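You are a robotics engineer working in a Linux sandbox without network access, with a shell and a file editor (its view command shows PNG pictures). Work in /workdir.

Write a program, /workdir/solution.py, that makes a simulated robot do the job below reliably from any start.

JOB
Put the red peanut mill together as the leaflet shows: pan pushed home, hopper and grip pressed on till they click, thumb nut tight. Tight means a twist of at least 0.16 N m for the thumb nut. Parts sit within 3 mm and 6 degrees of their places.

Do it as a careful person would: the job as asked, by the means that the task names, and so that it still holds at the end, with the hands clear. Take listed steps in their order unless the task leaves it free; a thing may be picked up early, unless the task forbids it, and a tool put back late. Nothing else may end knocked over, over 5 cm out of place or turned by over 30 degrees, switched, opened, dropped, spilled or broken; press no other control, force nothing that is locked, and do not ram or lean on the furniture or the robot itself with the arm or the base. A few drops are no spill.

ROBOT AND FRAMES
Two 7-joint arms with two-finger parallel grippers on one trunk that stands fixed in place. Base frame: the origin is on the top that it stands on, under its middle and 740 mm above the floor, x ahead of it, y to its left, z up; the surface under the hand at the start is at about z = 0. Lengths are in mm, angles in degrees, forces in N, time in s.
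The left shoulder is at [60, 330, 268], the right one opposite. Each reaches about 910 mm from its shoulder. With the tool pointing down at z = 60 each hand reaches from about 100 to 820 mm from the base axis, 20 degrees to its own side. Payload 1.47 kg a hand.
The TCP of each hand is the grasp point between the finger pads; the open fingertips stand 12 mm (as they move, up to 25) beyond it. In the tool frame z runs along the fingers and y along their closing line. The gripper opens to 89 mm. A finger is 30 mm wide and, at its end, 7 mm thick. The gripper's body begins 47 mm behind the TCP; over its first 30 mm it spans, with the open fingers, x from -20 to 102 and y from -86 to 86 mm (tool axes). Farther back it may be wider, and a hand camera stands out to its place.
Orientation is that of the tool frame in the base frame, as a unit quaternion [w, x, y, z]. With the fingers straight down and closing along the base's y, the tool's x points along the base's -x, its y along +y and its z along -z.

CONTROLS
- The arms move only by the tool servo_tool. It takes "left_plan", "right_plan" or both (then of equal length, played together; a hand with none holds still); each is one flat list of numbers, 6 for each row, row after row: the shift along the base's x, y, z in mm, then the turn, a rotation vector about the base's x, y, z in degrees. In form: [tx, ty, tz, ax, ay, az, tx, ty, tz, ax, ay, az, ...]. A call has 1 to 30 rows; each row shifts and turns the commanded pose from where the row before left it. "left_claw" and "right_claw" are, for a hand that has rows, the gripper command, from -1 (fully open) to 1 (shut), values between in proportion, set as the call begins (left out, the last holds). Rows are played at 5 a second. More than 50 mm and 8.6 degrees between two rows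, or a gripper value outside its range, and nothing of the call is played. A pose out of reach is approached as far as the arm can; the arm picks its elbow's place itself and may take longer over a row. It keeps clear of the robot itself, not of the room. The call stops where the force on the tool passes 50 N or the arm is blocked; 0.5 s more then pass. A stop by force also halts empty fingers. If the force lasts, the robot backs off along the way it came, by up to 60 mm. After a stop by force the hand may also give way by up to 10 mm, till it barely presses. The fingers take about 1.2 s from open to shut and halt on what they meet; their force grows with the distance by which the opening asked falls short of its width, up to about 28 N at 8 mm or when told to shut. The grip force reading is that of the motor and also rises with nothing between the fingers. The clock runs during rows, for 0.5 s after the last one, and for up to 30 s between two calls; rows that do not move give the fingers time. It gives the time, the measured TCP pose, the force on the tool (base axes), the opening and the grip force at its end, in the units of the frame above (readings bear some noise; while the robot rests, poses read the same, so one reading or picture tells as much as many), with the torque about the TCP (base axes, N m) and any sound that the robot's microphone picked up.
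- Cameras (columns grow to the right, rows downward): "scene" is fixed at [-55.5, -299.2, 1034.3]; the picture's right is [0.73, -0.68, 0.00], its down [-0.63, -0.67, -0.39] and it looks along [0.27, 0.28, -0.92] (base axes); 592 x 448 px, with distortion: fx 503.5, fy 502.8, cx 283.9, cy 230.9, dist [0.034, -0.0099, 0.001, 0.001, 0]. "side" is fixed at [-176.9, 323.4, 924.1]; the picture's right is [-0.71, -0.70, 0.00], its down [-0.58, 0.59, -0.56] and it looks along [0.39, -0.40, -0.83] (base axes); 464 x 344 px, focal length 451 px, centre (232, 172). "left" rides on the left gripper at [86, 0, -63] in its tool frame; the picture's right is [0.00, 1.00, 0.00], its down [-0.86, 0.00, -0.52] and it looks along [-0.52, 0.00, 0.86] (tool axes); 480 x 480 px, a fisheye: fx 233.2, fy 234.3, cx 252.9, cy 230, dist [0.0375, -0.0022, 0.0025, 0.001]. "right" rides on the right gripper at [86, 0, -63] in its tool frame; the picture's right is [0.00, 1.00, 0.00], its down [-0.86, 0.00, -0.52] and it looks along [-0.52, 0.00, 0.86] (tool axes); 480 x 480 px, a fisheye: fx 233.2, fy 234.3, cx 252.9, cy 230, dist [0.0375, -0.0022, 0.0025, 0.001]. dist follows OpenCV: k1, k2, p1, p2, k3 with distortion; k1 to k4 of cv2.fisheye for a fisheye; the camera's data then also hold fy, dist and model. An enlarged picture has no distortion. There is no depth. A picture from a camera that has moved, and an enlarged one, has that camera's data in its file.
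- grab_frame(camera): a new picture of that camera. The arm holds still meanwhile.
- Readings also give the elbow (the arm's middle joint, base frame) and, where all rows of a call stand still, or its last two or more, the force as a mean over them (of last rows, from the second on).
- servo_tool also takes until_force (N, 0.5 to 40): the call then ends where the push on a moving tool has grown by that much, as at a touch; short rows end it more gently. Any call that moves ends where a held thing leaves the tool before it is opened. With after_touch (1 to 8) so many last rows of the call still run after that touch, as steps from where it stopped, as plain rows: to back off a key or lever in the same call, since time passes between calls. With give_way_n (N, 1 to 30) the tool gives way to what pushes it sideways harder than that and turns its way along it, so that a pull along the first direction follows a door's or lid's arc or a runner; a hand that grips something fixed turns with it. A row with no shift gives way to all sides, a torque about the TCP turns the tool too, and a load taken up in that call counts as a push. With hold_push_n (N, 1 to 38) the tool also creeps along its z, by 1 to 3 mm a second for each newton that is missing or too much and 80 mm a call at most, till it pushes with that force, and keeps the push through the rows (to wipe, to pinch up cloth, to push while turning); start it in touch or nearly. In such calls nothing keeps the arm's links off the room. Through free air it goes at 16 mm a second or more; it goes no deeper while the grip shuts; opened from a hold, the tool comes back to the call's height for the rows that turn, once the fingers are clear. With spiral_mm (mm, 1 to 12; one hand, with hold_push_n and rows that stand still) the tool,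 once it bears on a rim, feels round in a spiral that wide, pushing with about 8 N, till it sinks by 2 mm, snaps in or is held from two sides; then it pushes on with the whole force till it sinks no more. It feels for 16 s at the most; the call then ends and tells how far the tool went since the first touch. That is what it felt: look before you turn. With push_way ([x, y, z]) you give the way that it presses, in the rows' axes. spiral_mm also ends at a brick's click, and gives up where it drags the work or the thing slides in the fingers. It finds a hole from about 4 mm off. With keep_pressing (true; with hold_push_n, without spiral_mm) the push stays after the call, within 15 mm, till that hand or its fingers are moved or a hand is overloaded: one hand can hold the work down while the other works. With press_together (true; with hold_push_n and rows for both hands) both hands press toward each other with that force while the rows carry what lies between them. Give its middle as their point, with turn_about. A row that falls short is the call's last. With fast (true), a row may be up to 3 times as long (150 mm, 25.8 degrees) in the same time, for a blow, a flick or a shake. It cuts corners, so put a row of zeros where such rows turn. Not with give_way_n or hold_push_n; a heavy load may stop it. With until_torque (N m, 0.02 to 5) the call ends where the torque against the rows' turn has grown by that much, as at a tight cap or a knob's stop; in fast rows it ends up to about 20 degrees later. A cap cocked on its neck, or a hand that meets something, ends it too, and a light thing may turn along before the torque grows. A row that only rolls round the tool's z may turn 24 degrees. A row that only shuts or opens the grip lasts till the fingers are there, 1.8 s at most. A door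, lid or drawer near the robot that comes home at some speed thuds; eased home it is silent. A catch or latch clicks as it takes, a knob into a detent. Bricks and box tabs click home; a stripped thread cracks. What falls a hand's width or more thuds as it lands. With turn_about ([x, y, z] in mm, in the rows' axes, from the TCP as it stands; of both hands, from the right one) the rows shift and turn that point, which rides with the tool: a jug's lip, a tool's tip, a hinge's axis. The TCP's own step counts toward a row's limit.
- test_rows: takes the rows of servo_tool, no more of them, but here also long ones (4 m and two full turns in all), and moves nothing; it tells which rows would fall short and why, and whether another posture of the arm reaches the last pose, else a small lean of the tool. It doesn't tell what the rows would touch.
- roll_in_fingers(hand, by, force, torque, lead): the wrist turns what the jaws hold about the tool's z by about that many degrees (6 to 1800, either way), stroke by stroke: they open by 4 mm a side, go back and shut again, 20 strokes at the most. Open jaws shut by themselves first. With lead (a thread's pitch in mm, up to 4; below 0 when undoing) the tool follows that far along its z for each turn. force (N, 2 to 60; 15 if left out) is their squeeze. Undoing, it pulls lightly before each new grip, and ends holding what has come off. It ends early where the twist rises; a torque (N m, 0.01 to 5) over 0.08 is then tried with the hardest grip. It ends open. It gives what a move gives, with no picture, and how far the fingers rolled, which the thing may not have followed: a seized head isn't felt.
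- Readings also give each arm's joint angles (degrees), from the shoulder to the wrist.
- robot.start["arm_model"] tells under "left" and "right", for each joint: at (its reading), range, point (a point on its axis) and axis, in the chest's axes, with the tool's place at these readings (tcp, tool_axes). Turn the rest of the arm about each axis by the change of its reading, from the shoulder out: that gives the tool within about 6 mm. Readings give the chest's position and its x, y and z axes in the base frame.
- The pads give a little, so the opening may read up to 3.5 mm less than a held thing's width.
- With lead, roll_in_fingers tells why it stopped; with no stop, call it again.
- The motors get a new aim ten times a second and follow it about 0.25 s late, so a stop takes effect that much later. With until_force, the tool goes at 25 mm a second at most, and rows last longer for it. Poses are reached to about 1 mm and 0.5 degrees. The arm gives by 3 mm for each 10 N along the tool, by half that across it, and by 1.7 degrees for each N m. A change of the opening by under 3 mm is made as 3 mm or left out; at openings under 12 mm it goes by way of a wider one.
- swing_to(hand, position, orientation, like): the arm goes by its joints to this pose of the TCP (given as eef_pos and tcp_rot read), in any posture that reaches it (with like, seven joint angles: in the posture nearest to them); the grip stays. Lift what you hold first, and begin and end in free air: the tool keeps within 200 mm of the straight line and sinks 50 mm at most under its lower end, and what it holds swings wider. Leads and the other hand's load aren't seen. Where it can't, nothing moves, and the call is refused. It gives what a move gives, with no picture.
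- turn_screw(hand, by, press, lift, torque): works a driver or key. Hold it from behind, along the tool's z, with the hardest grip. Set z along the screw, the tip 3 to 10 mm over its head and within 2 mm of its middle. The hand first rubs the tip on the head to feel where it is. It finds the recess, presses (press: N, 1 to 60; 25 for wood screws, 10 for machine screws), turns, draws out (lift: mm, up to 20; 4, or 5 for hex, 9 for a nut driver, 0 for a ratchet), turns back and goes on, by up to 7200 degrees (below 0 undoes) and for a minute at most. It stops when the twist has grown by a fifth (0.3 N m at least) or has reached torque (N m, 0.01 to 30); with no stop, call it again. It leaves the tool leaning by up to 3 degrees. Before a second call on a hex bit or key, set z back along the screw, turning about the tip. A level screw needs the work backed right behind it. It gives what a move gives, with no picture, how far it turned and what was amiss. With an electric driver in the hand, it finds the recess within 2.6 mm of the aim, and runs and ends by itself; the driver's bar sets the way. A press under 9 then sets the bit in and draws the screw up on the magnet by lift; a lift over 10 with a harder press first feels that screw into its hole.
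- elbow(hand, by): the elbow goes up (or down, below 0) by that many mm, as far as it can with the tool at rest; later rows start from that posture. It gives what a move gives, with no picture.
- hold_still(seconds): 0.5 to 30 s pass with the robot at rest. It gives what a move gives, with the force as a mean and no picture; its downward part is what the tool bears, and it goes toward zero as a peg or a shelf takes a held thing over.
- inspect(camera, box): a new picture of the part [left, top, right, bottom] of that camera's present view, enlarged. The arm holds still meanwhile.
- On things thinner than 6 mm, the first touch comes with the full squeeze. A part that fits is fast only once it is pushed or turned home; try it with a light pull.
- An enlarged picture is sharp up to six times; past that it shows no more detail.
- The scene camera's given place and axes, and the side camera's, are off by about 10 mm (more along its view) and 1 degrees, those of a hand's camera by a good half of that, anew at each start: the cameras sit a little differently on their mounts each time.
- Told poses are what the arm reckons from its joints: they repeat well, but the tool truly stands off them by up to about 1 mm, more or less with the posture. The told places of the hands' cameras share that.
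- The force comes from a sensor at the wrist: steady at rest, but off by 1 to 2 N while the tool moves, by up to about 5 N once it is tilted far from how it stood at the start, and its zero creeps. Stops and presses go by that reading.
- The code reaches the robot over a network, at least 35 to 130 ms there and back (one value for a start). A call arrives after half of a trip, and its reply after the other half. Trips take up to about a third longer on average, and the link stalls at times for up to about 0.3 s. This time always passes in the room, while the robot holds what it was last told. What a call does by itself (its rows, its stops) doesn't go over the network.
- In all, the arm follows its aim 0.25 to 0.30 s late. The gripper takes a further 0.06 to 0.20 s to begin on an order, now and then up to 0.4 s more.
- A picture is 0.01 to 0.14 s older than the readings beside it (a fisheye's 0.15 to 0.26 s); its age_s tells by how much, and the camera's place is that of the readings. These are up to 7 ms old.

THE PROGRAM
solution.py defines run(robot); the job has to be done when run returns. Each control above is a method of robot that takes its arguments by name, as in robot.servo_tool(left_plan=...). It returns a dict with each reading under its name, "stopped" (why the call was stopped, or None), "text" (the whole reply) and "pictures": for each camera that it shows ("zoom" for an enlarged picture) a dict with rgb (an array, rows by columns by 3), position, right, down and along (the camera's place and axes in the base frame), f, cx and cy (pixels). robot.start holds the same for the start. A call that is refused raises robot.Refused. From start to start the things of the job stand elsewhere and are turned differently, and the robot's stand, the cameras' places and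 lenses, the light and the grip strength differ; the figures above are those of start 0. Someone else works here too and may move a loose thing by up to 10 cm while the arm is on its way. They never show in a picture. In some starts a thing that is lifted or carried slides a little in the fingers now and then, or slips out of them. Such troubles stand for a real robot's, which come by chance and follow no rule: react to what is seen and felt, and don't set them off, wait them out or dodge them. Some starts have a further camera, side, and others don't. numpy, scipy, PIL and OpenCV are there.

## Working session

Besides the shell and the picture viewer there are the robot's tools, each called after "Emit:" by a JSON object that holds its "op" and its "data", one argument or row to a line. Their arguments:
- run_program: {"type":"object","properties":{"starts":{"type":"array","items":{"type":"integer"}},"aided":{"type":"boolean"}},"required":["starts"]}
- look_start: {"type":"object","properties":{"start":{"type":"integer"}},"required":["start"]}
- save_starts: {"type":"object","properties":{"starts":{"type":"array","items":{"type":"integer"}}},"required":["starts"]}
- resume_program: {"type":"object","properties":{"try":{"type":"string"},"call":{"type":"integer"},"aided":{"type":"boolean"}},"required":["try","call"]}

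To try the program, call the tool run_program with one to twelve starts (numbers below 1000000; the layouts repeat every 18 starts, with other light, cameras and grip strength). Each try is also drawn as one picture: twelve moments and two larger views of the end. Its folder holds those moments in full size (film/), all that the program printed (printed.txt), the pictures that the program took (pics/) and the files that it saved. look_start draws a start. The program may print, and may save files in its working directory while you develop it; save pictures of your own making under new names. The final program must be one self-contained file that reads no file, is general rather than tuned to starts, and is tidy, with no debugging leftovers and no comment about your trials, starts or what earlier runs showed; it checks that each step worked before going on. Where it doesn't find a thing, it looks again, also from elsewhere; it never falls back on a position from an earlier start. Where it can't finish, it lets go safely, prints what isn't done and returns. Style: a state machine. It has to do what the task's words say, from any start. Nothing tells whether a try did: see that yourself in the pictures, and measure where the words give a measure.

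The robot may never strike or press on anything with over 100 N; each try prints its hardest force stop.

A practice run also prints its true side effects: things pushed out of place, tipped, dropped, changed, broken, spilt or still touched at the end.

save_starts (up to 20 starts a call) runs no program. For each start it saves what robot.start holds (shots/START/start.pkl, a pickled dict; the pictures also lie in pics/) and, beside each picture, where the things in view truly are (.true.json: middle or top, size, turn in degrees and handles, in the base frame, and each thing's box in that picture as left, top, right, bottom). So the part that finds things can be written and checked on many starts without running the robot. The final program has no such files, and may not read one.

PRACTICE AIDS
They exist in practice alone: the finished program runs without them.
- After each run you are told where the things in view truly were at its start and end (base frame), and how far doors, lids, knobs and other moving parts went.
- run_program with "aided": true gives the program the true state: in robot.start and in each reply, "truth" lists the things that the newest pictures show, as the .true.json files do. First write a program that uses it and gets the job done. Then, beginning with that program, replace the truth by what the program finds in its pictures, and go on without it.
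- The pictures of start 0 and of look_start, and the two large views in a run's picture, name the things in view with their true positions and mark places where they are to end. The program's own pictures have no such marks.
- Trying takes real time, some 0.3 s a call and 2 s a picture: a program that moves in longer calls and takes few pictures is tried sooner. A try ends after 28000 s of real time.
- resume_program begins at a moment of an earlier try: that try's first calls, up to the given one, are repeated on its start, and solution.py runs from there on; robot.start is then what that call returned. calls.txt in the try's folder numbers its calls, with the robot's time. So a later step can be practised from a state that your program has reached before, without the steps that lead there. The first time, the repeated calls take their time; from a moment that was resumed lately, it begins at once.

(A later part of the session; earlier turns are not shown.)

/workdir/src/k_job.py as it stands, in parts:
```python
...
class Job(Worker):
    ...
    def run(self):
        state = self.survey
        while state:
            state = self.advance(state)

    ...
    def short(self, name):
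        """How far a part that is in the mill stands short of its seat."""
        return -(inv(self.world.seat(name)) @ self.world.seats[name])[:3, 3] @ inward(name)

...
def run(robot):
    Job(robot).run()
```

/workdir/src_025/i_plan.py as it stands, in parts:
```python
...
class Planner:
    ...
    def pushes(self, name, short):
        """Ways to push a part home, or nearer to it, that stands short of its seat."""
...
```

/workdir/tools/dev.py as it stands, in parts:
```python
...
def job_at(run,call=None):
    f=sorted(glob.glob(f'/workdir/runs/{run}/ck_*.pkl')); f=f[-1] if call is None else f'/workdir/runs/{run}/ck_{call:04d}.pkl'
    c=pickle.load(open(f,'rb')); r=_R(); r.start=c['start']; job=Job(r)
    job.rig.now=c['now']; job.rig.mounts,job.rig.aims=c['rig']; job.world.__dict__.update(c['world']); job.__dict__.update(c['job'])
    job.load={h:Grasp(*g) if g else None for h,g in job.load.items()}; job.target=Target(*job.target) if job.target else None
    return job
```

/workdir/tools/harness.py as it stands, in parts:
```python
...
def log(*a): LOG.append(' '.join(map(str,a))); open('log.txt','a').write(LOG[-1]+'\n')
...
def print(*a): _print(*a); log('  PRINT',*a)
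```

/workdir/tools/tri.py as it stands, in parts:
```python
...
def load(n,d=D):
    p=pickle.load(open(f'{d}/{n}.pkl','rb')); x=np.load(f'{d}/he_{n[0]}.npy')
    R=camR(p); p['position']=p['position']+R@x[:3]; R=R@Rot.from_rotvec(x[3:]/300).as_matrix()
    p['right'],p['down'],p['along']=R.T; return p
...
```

View /workdir/view/a.png

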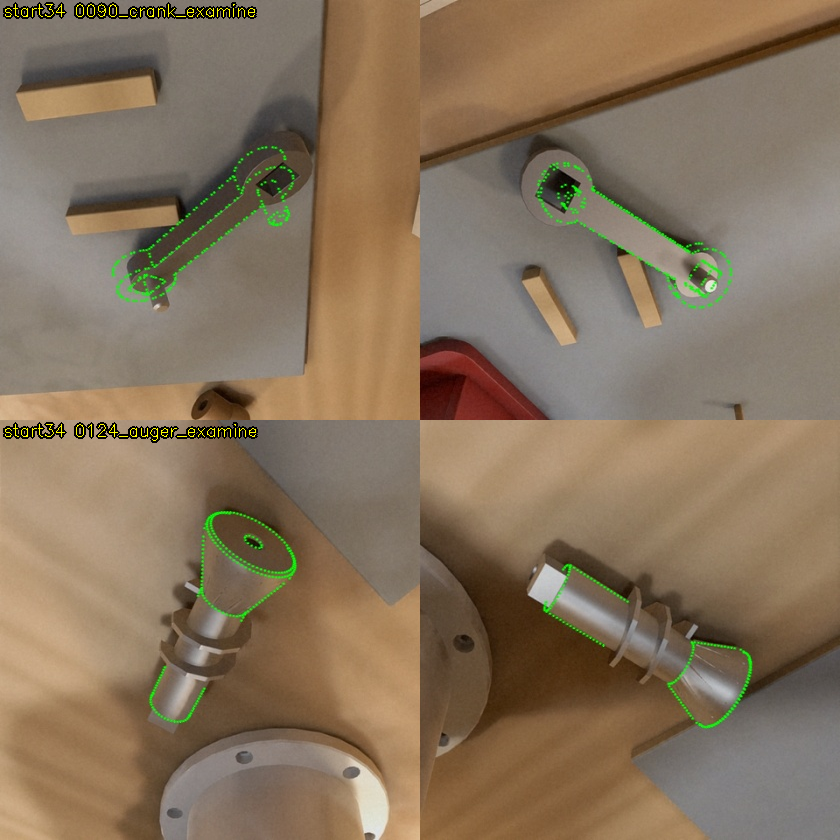

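Emit:
{"op": "save_starts", "data": {
  "starts": [18,19,20,21,22,23,24,25,26,27,28,29,30,31,32,33,34,35]
}}

```text
shots/18: start.pkl, pics/000_scene.true.json, pics/000_right.true.json, pics/000_left.true.json, pics/000_side.true.json
shots/19: start.pkl, pics/000_scene.true.json, pics/000_right.true.json, pics/000_left.true.json, pics/000_side.true.json
shots/20: start.pkl, pics/000_scene.true.json, pics/000_right.true.json, pics/000_left.true.json, pics/000_side.true.json
shots/21: start.pkl, pics/000_scene.true.json, pics/000_right.true.json, pics/000_left.true.json, pics/000_side.true.json
shots/22: start.pkl, pics/000_scene.true.json, pics/000_right.true.json, pics/000_left.true.json, pics/000_side.true.json
shots/23: start.pkl, pics/000_scene.true.json, pics/000_right.true.json, pics/000_left.true.json, pics/000_side.true.json
shots/24: start.pkl, pics/000_scene.true.json, pics/000_right.true.json, pics/000_left.true.json, pics/000_side.true.json
shots/25: start.pkl, pics/000_scene.true.json, pics/000_right.true.json, pics/000_left.true.json, pics/000_side.true.json
shots/26: start.pkl, pics/000_scene.true.json, pics/000_right.true.json, pics/000_left.true.json, pics/000_side.true.json
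shots/27: start.pkl, pics/000_scene.true.json, pics/000_right.true.json, pics/000_left.true.json, pics/000_side.true.json
shots/28: start.pkl, pics/000_scene.true.json, pics/000_right.true.json, pics/000_left.true.json, pics/000_side.true.json
shots/29: start.pkl, pics/000_scene.true.json, pics/000_right.true.json, pics/000_left.true.json, pics/000_side.true.json
shots/30: start.pkl, pics/000_scene.true.json, pics/000_right.true.json, pics/000_left.true.json, pics/000_side.true.json
shots/31: start.pkl, pics/000_scene.true.json, pics/000_right.true.json, pics/000_left.true.json, pics/000_side.true.json
shots/32: start.pkl, pics/000_scene.true.json, pics/000_right.true.json, pics/000_left.true.json, pics/000_side.true.json
shots/33: start.pkl, pics/000_scene.true.json, pics/000_right.true.json, pics/000_left.true.json, pics/000_side.true.json
shots/34: start.pkl, pics/000_scene.true.json, pics/000_right.true.json, pics/000_left.true.json, pics/000_side.true.json
shots/35: start.pkl, pics/000_scene.true.json, pics/000_right.true.json, pics/000_left.true.json, pics/000_side.true.json
```

View /workdir/runs/026_start27/film.png

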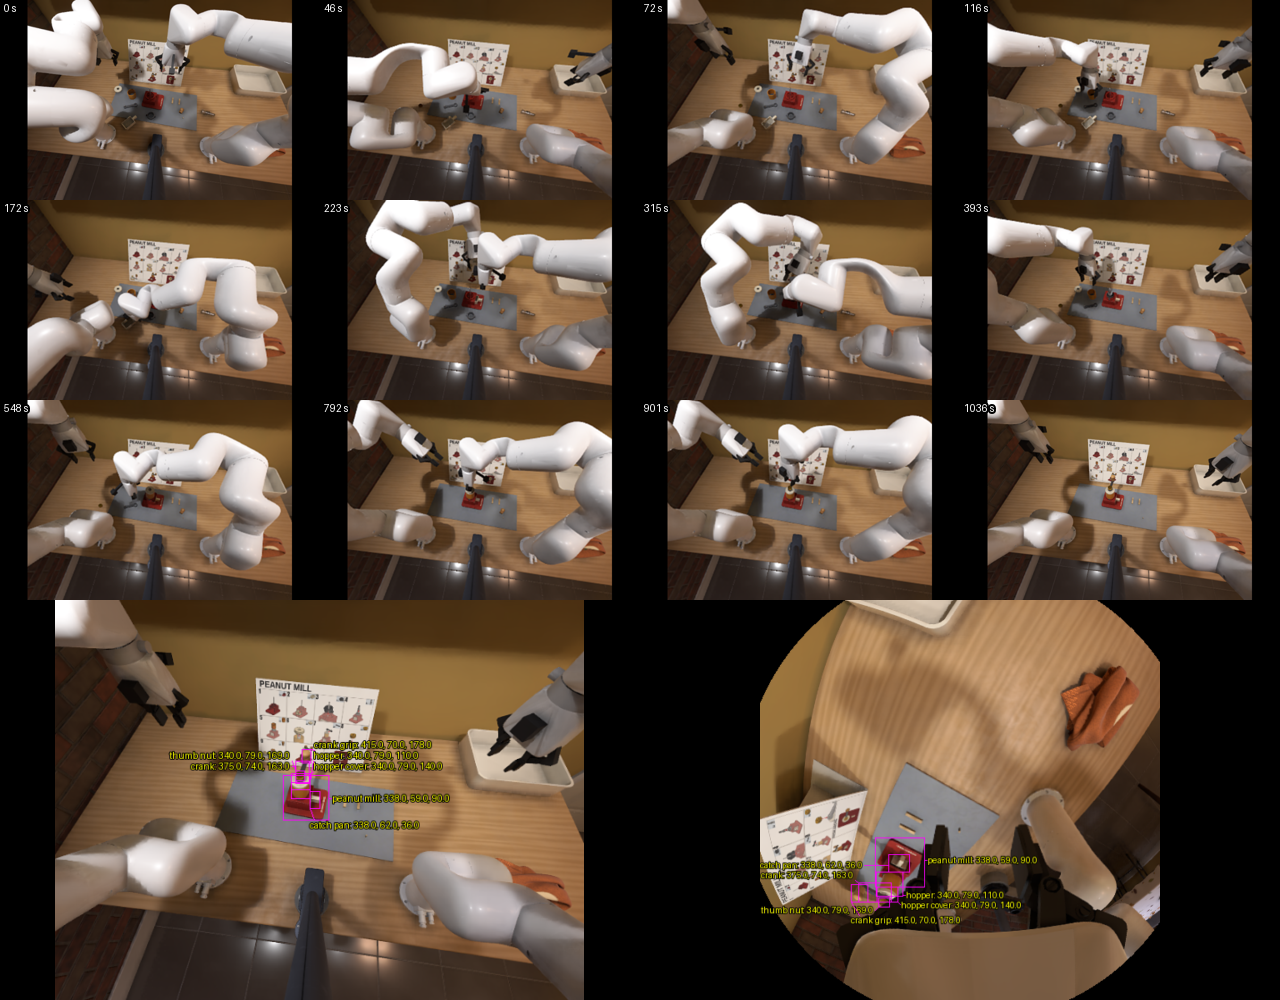

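```bash
cd /workdir && python3 - <<'EOF'
exec(open('/workdir/tools/dev.py').read())
for s in range(18,36):
    st=pickle.load(open(f'/workdir/shots/{s}/start.pkl','rb')); p=st['pictures']['left']
    print(s,[k for k in st if 'head' in k],list(st['pictures']),[round(v) for v in st['pictures']['scene']['position']],p['rgb'].shape,p.get('model'),round(p['f']),st['arm_model']['left']['point'][0],st['left_eef_pos'],st['right_eef_pos'])
import subprocess
print(subprocess.run("awk '/grip verify/,0' runs/026_start27/log.txt | grep -v 'head pan' | cut -c1-200 | head -12",shell=True,capture_output=True,text=True).stdout)
job=job_at('026_start27')
print(job.part,job.short('grip'))
o=job.planner.pushes('grip',job.short('grip')); print(len(o),[(x.hand,round(x.cost,1)) for x in o[:5]])
EOF
```

```text
18 [] ['scene', 'right', 'left', 'side'] [-102, -218, 1039] (480, 480, 3) fisheye 233 [60.0, 330.0, 0.0] [373.9, 115.1, 297.7] [407.8, -218.0, 308.5]
19 [] ['scene', 'right', 'left', 'side'] [24, 214, 1166] (480, 480, 3) fisheye 233 [60.0, 330.0, 0.0] [304.0, 647.4, 296.5] [444.7, -129.1, 271.8]
20 [] ['scene', 'right', 'left', 'side'] [65, -31, 1021] (480, 480, 3) fisheye 233 [60.0, 330.0, 0.0] [341.3, 192.2, 365.2] [453.3, -93.1, 282.3]
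21 [] ['scene', 'right', 'left', 'side'] [14, -62, 994] (480, 480, 3) fisheye 233 [60.0, 330.0, 0.0] [401.1, 230.6, 314.0] [371.3, -124.1, 341.7]
22 [] ['scene', 'right', 'left', 'side'] [-60, -52, 974] (480, 480, 3) fisheye 233 [60.0, 330.0, 0.0] [388.0, 367.2, 311.1] [462.5, -9.1, 353.3]
23 [] ['scene', 'right', 'left', 'side'] [-68, -55, 985] (480, 480, 3) fisheye 233 [60.0, 330.0, 0.0] [377.8, 103.4, 307.5] [400.7, -231.6, 291.6]
24 [] ['scene', 'right', 'left', 'side'] [57, -254, 1041] (480, 480, 3) fisheye 233 [60.0, 330.0, 0.0] [318.6, 37.0, 373.3] [466.3, -327.4, 283.0]
25 [] ['scene', 'right', 'left', 'side'] [-26, 35, 1022] (480, 480, 3) fisheye 233 [60.0, 330.0, 0.0] [389.9, 30.6, 307.0] [445.6, -376.9, 273.4]
26 [] ['scene', 'right', 'left', 'side'] [397, 240, 1360] (480, 480, 3) fisheye 233 [60.0, 330.0, 0.0] [344.8, 185.3, 342.2] [317.9, -42.9, 372.4]
27 ['head pan, tilt'] ['scene', 'right', 'left', 'side'] [-90, 7, 775] (480, 480, 3) fisheye 233 [60.0, 330.0, 0.0] [414.9, 336.7, 277.3] [389.8, -30.1, 293.0]
28 [] ['scene', 'right', 'left', 'side'] [45, 120, 1057] (480, 480, 3) fisheye 233 [60.0, 330.0, 0.0] [332.9, 205.6, 360.9] [364.7, -143.0, 363.8]
29 [] ['scene', 'right', 'left', 'side'] [0, 242, 963] (480, 480, 3) fisheye 233 [60.0, 330.0, 0.0] [370.4, 127.4, 345.0] [407.7, -218.4, 279.9]
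30 [] ['scene', 'right', 'left', 'side'] [32, 59, 1024] (480, 480, 3) fisheye 233 [60.0, 330.0, 0.0] [462.1, 28.9, 291.8] [350.2, -302.2, 365.5]
31 [] ['scene', 'right', 'left', 'side'] [-23, -24, 952] (480, 480, 3) fisheye 233 [60.0, 330.0, 0.0] [404.5, 226.5, 277.5] [376.1, -109.4, 303.7]
32 [] ['scene', 'right', 'left', 'side'] [-14, -212, 978] (480, 480, 3) fisheye 233 [60.0, 330.0, 0.0] [370.7, 125.4, 356.0] [361.1, -153.2, 332.5]
33 [] ['scene', 'right', 'left', 'side'] [40, 111, 1026] (480, 480, 3) fisheye 233 [60.0, 330.0, 0.0] [381.7, 262.1, 324.3] [380.4, -92.5, 321.5]
34 [] ['scene', 'right', 'left', 'side'] [97, -27, 1090] (480, 480, 3) fisheye 233 [60.0, 330.0, 0.0] [357.4, 162.0, 359.9] [379.3, -98.6, 352.1]
35 [] ['scene', 'right', 'left', 'side'] [-193, 45, 1308] (480, 480, 3) fisheye 233 [60.0, 330.0, 0.0] [426.8, 179.0, 308.5] [358.0, -158.9, 371.0]
546 grip verify (sim 950, real 1135)
   crank [0.66, 0.56] n275 [-0.2 -0.2  0.7] [-1.   2.5 -2.3]
   verify 549 grip [0.41, 0.62] n301 [ 0.1 -0.2  0.3] [ 0.7  0.4 -0. ] [0.59/596 [-0.6  0.6 -0.2]] [0.60/602 [ 0.7 -0.2 -0.1]]
549 grip press (sim 952, real 1138)
  PRINT grip, press: no way was found
!! TROUBLE
549 grip recover (sim 952, real 1139)
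549 grip verify (sim 952, real 1139)
   crank [0.56, 0.56] n410 [-0.1 -0.3  0.6] [-0.8  2.8 -1.9]
   verify 555 grip [0.55, 0.56] n348 [ -0.3   0.9 -10.7] [-1.8  0.4  0.1] [0.55/1097 [ 0.8 -1.5 -0.4]] [0.54/1097 [ 0.9 -1.5 -0.4]]
555 grip press (sim 961, real 1152)
  PRINT grip, press: no way was found

grip 1.138798097002109
0 []
```

```bash
cd /workdir && awk '/nut pick/,/nut verify/' runs/026_start33/log.txt | cut -c1-200; awk '/crank carry/,/nut pick/' runs/026_start26/log.txt | cut -c1-200; grep -h mount runs/026*/log.txt; tail -n 12 runs/026_start33/log.txt | cut -c1-220
```

```text
397 nut pick (sim 579, real 694)
   begin left cost 3.3 w27 yaw -30 lean 30 at [-4.7  2.7 33. ] q [4, 16, -12, 107, 15, 76, 142]
   confirm 402 nut [0.64] n188 [-0.3 -0.2  0.4] [ 0.5 -0.1  0.7] 
   confirm 405 nut [0.64] n193 [-0.2 -0.4  0.2] [-0.1  0.  -0.4] 
   > 407 l  p [511.8, 322.6, 37.2] F [0.7, -0.5, 0.3] w 26.0
409 nut carry (sim 607, real 721)
   POSTURE OFF 410 [ 34.  -1. -11. 127.  -4.  83.  -6.] [19.5, -0.9, 3.5, 127.3, -3.6, 83.3, -5.6]
   begin left cost 0.6 to [-140.4   29.1    0. ] in_mill False q [34, -1, -11, 127, -4, 83, -6]
   measure 416 nut [0.54, 0.58] n325 [-1.3 -2.5 -2.4] [ 1.  -0.5 -0. ] 
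  PRINT nut, carry: it has shifted in the fingers
!! TROUBLE
416 nut recover (sim 618, real 738)
416 nut carry (sim 618, real 738)
   POSTURE OFF 417 [ 34.   1. -11. 125.  -3.  85.  -6.] [19.5, 0.7, 3.5, 125.3, -3.5, 84.9, -5.6]
   begin left cost 0.6 to [-140.4   29.1    0. ] in_mill False q [34, 1, -11, 125, -3, 85, -6]
   measure 421 nut [0.54, 0.54] n328 [0.  0.1 0.1] [0.1 0.1 0. ] 
421 nut set_down (sim 623, real 745)
   ease 426 -10.2:0.2 -5.7:0.3 -4.6:0.2 -2.6:0.2/F3,1
   examine 438 nut [0.65, 0.73] n340 [350.9 224.4  17.2] tilt 1 yaw -180 
438 nut pick (sim 653, real 777)
   begin right cost 1.6 w27 yaw 60 lean 0 at [-0.  -0.  27.1] q [66, 35, -5, 79, 3, 67, 0]
   confirm 446 nut [0.67] n173 [0.2 0.3 0.4] [0.2 0.1 0. ] 
   confirm 449 nut [0.72] n169 [-0.4 -0.1  0.4] [-0.2  0.1 -0. ] 
   > 451 r  p [351.1, 224.1, 36.6] F [0.2, 0.2, 0.2] w 26.0
453 nut carry (sim 684, real 810)
   begin right cost 0.1 to [  0.   0. 163.] in_mill True q [65, 4, -7, 114, 1, 62, -2]
   crank [0.48, 0.44] n397 [-0.5  0.4  0.3] [-0.5  4.1  1.6]
   measure 459 nut [0.59, 0.48] n313 [ 0.1 -0.2 -1.4] [-0.2  0.2 -0. ] [0.50/931 [-0.1  0.3  1.4]] [0.44/1084 [-0.9  1.1  0.3]]
459 nut insert (sim 689, real 820)
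   crank [0.48, 0.55] n300 [-0.3  0.3  0.3] [-0.5  3.8  1.6]
   measure 463 nut [0.57, 0.49] n311 [ 0.6  0.2 -0.4] [ 0.2 -0.   0. ] [0.52/821 [0.1 0.2 1.3]] [0.53/646 [-0.3  0.3  0.4]]
   ease 468 -6.5:0.3 -3.8:0.1 -2.6:0.1 -0.2:0.4
   > 469 roll_in_fingers ['fingers rolled: 1050.0', 'strokes: 7']
   > 470 roll_in_fingers ['fingers rolled: 900.0', 'strokes: 6']
   > 471 roll_in_fingers ['fingers rolled: 309.0', 'strokes: 4', 'stopped: the twist at the wrist rose to the torque asked for']
473 nut verify (sim 864, real 1044)
428 crank carry (sim 657, real 755)
   POSTURE OFF 430 [ 60.  -0.  -7. 119.  -0.  61.  90.] [44.8, -0.6, 8.0, 119.2, 0.1, 61.3, 89.8]
   begin right cost 0.2 to [  0.    0.  143.3] in_mill True q [60, 0, -7, 119, 0, 61, 90]
   measure 435 crank [0.43, 0.43] n572 [-0.6  0.7 -5.6] [ 5.8  6.9 -1.4] [0.46/802 [ 0.6 -0.4  1.8]] [0.42/898 [-0.3  1.  -0.2]]
  PRINT crank, carry: it has shifted in the fingers
!! TROUBLE
435 crank recover (sim 666, real 770)
435 crank gauge (sim 666, real 770)
   gauge 442 square [0.63, 0.55] n485 [0.  0.1 0.6] [ 0.1 -0.  23. ] 
   square -37.0
442 crank carry (sim 677, real 785)
   begin right cost 0.2 to [  0.    0.  143.3] in_mill True q [57, -2, -8, 121, 10, 59, 80]
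   measure 450 crank [0.5, 0.44] n568 [-0.4  0.6 -0.2] [ 1.6  1.8 -0.9] [0.49/819 [ 1.3 -1.   1.7]] [0.47/898 [-0.7  0.5  0.3]]
450 crank insert (sim 691, real 806)
   measure 454 crank [0.5, 0.5] n571 [-0.2  0.  -0.2] [-0.2 -0.   0.1] [0.49/739 [ 1.5 -1.1  1.5]] [0.53/505 [-0.   0.7  0. ]]
   ease 467 -23.5:0.6 -22.4:0.7 -20.4:0.6 -17.9:0.5 -16.5:0.6 -14.0:0.1 -12.2:0.5 -9.5:0.5 -6.1:0.6 -3.5:0.6 -1.6:0.0 -0.8:0.1/F2,1
   ease 477 -0.0:2.9 -0.1:2.3/F-0,2 -0.0:2.2/F-2,1 -0.0:2.2/F-1,1 -0.0:1.4/F-1,1 0.1:1.5 0.1:1.4 -0.1:0.8/F-2,1 -0.2:0.4/F-0,3 -0.1:0.1/F1,3
479 crank verify (sim 720, real 851)
   verify 482 crank [0.5, 0.57] n688 [ 0.1 -0.3  0.2] [ 0.3  3.7 -1.1] [0.56/514 [ 1.6 -0.6  1.8]] [0.50/724 [-0.6  1.1  0.6]]
482 nut pick (sim 721, real 854)
   mount 3 [0.54, 0.56, 0.56] miss 0.52
   mount 4 [0.52, 0.54, 0.56, 0.57] miss 0.36
   mount 4 [0.64, 0.6, 0.6, 0.56] miss 0.38
   mount 4 [0.6, 0.59, 0.58, 0.6] miss 0.52
   mount 4 [0.57, 0.52, 0.53, 0.49] miss 0.23
   mount 4 [0.62, 0.58, 0.57, 0.55] miss 0.27
   mount 4 [0.62, 0.63, 0.63, 0.66] miss 0.4
   mount 4 [0.51, 0.58, 0.6, 0.58] miss 0.58
   > 526 l  p [307.1, -51.4, 421.4] F [0.7, 0.7, 0.2] w 0.0
   begin left cost 0.1 (0, 0) q [63, -12, -6, 108, -7, 85, -1]
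   > 543 l ['heard: snap'] p [315.7, 3.4, 215.9] F [-0.2, -2.1, 15.8] w 0.0
   ease 543 -2.0:0.4 -0.7:0.5/F1,1 -0.2:0.8/F3,1 0.1:0.7/F5,2 1.0:1.3/F8,1 1.8:1.5/F10,1 2.5:1.5/F14,0 3.7:1.8/F16,1
545 grip verify (sim 970, real 1169)
   verify 547 grip [0.4] n175 [ 0.8 -0.3  1.4] [-3.1 -2.5  0. ] [0.50/1016 [0.8 0.2 1. ]]
547 None review (sim 971, real 1171)
547 pan verify (sim 971, real 1171)
   verify 554 pan [0.38, 0.53] n408 [-0.1  8.6 -0.2] [ 0.4  0.5 -0.1] [0.48/521 [ 0.2 -0.1  0.9]] [0.52/721 [0.8 0.1 0.7]]
554 None review (sim 982, real 1183)
  PRINT The mill is assembled.
end 556 sim 987.4 real 1185 {'nut': 1} mill [318.5  84.3   8. ] -90.8
```

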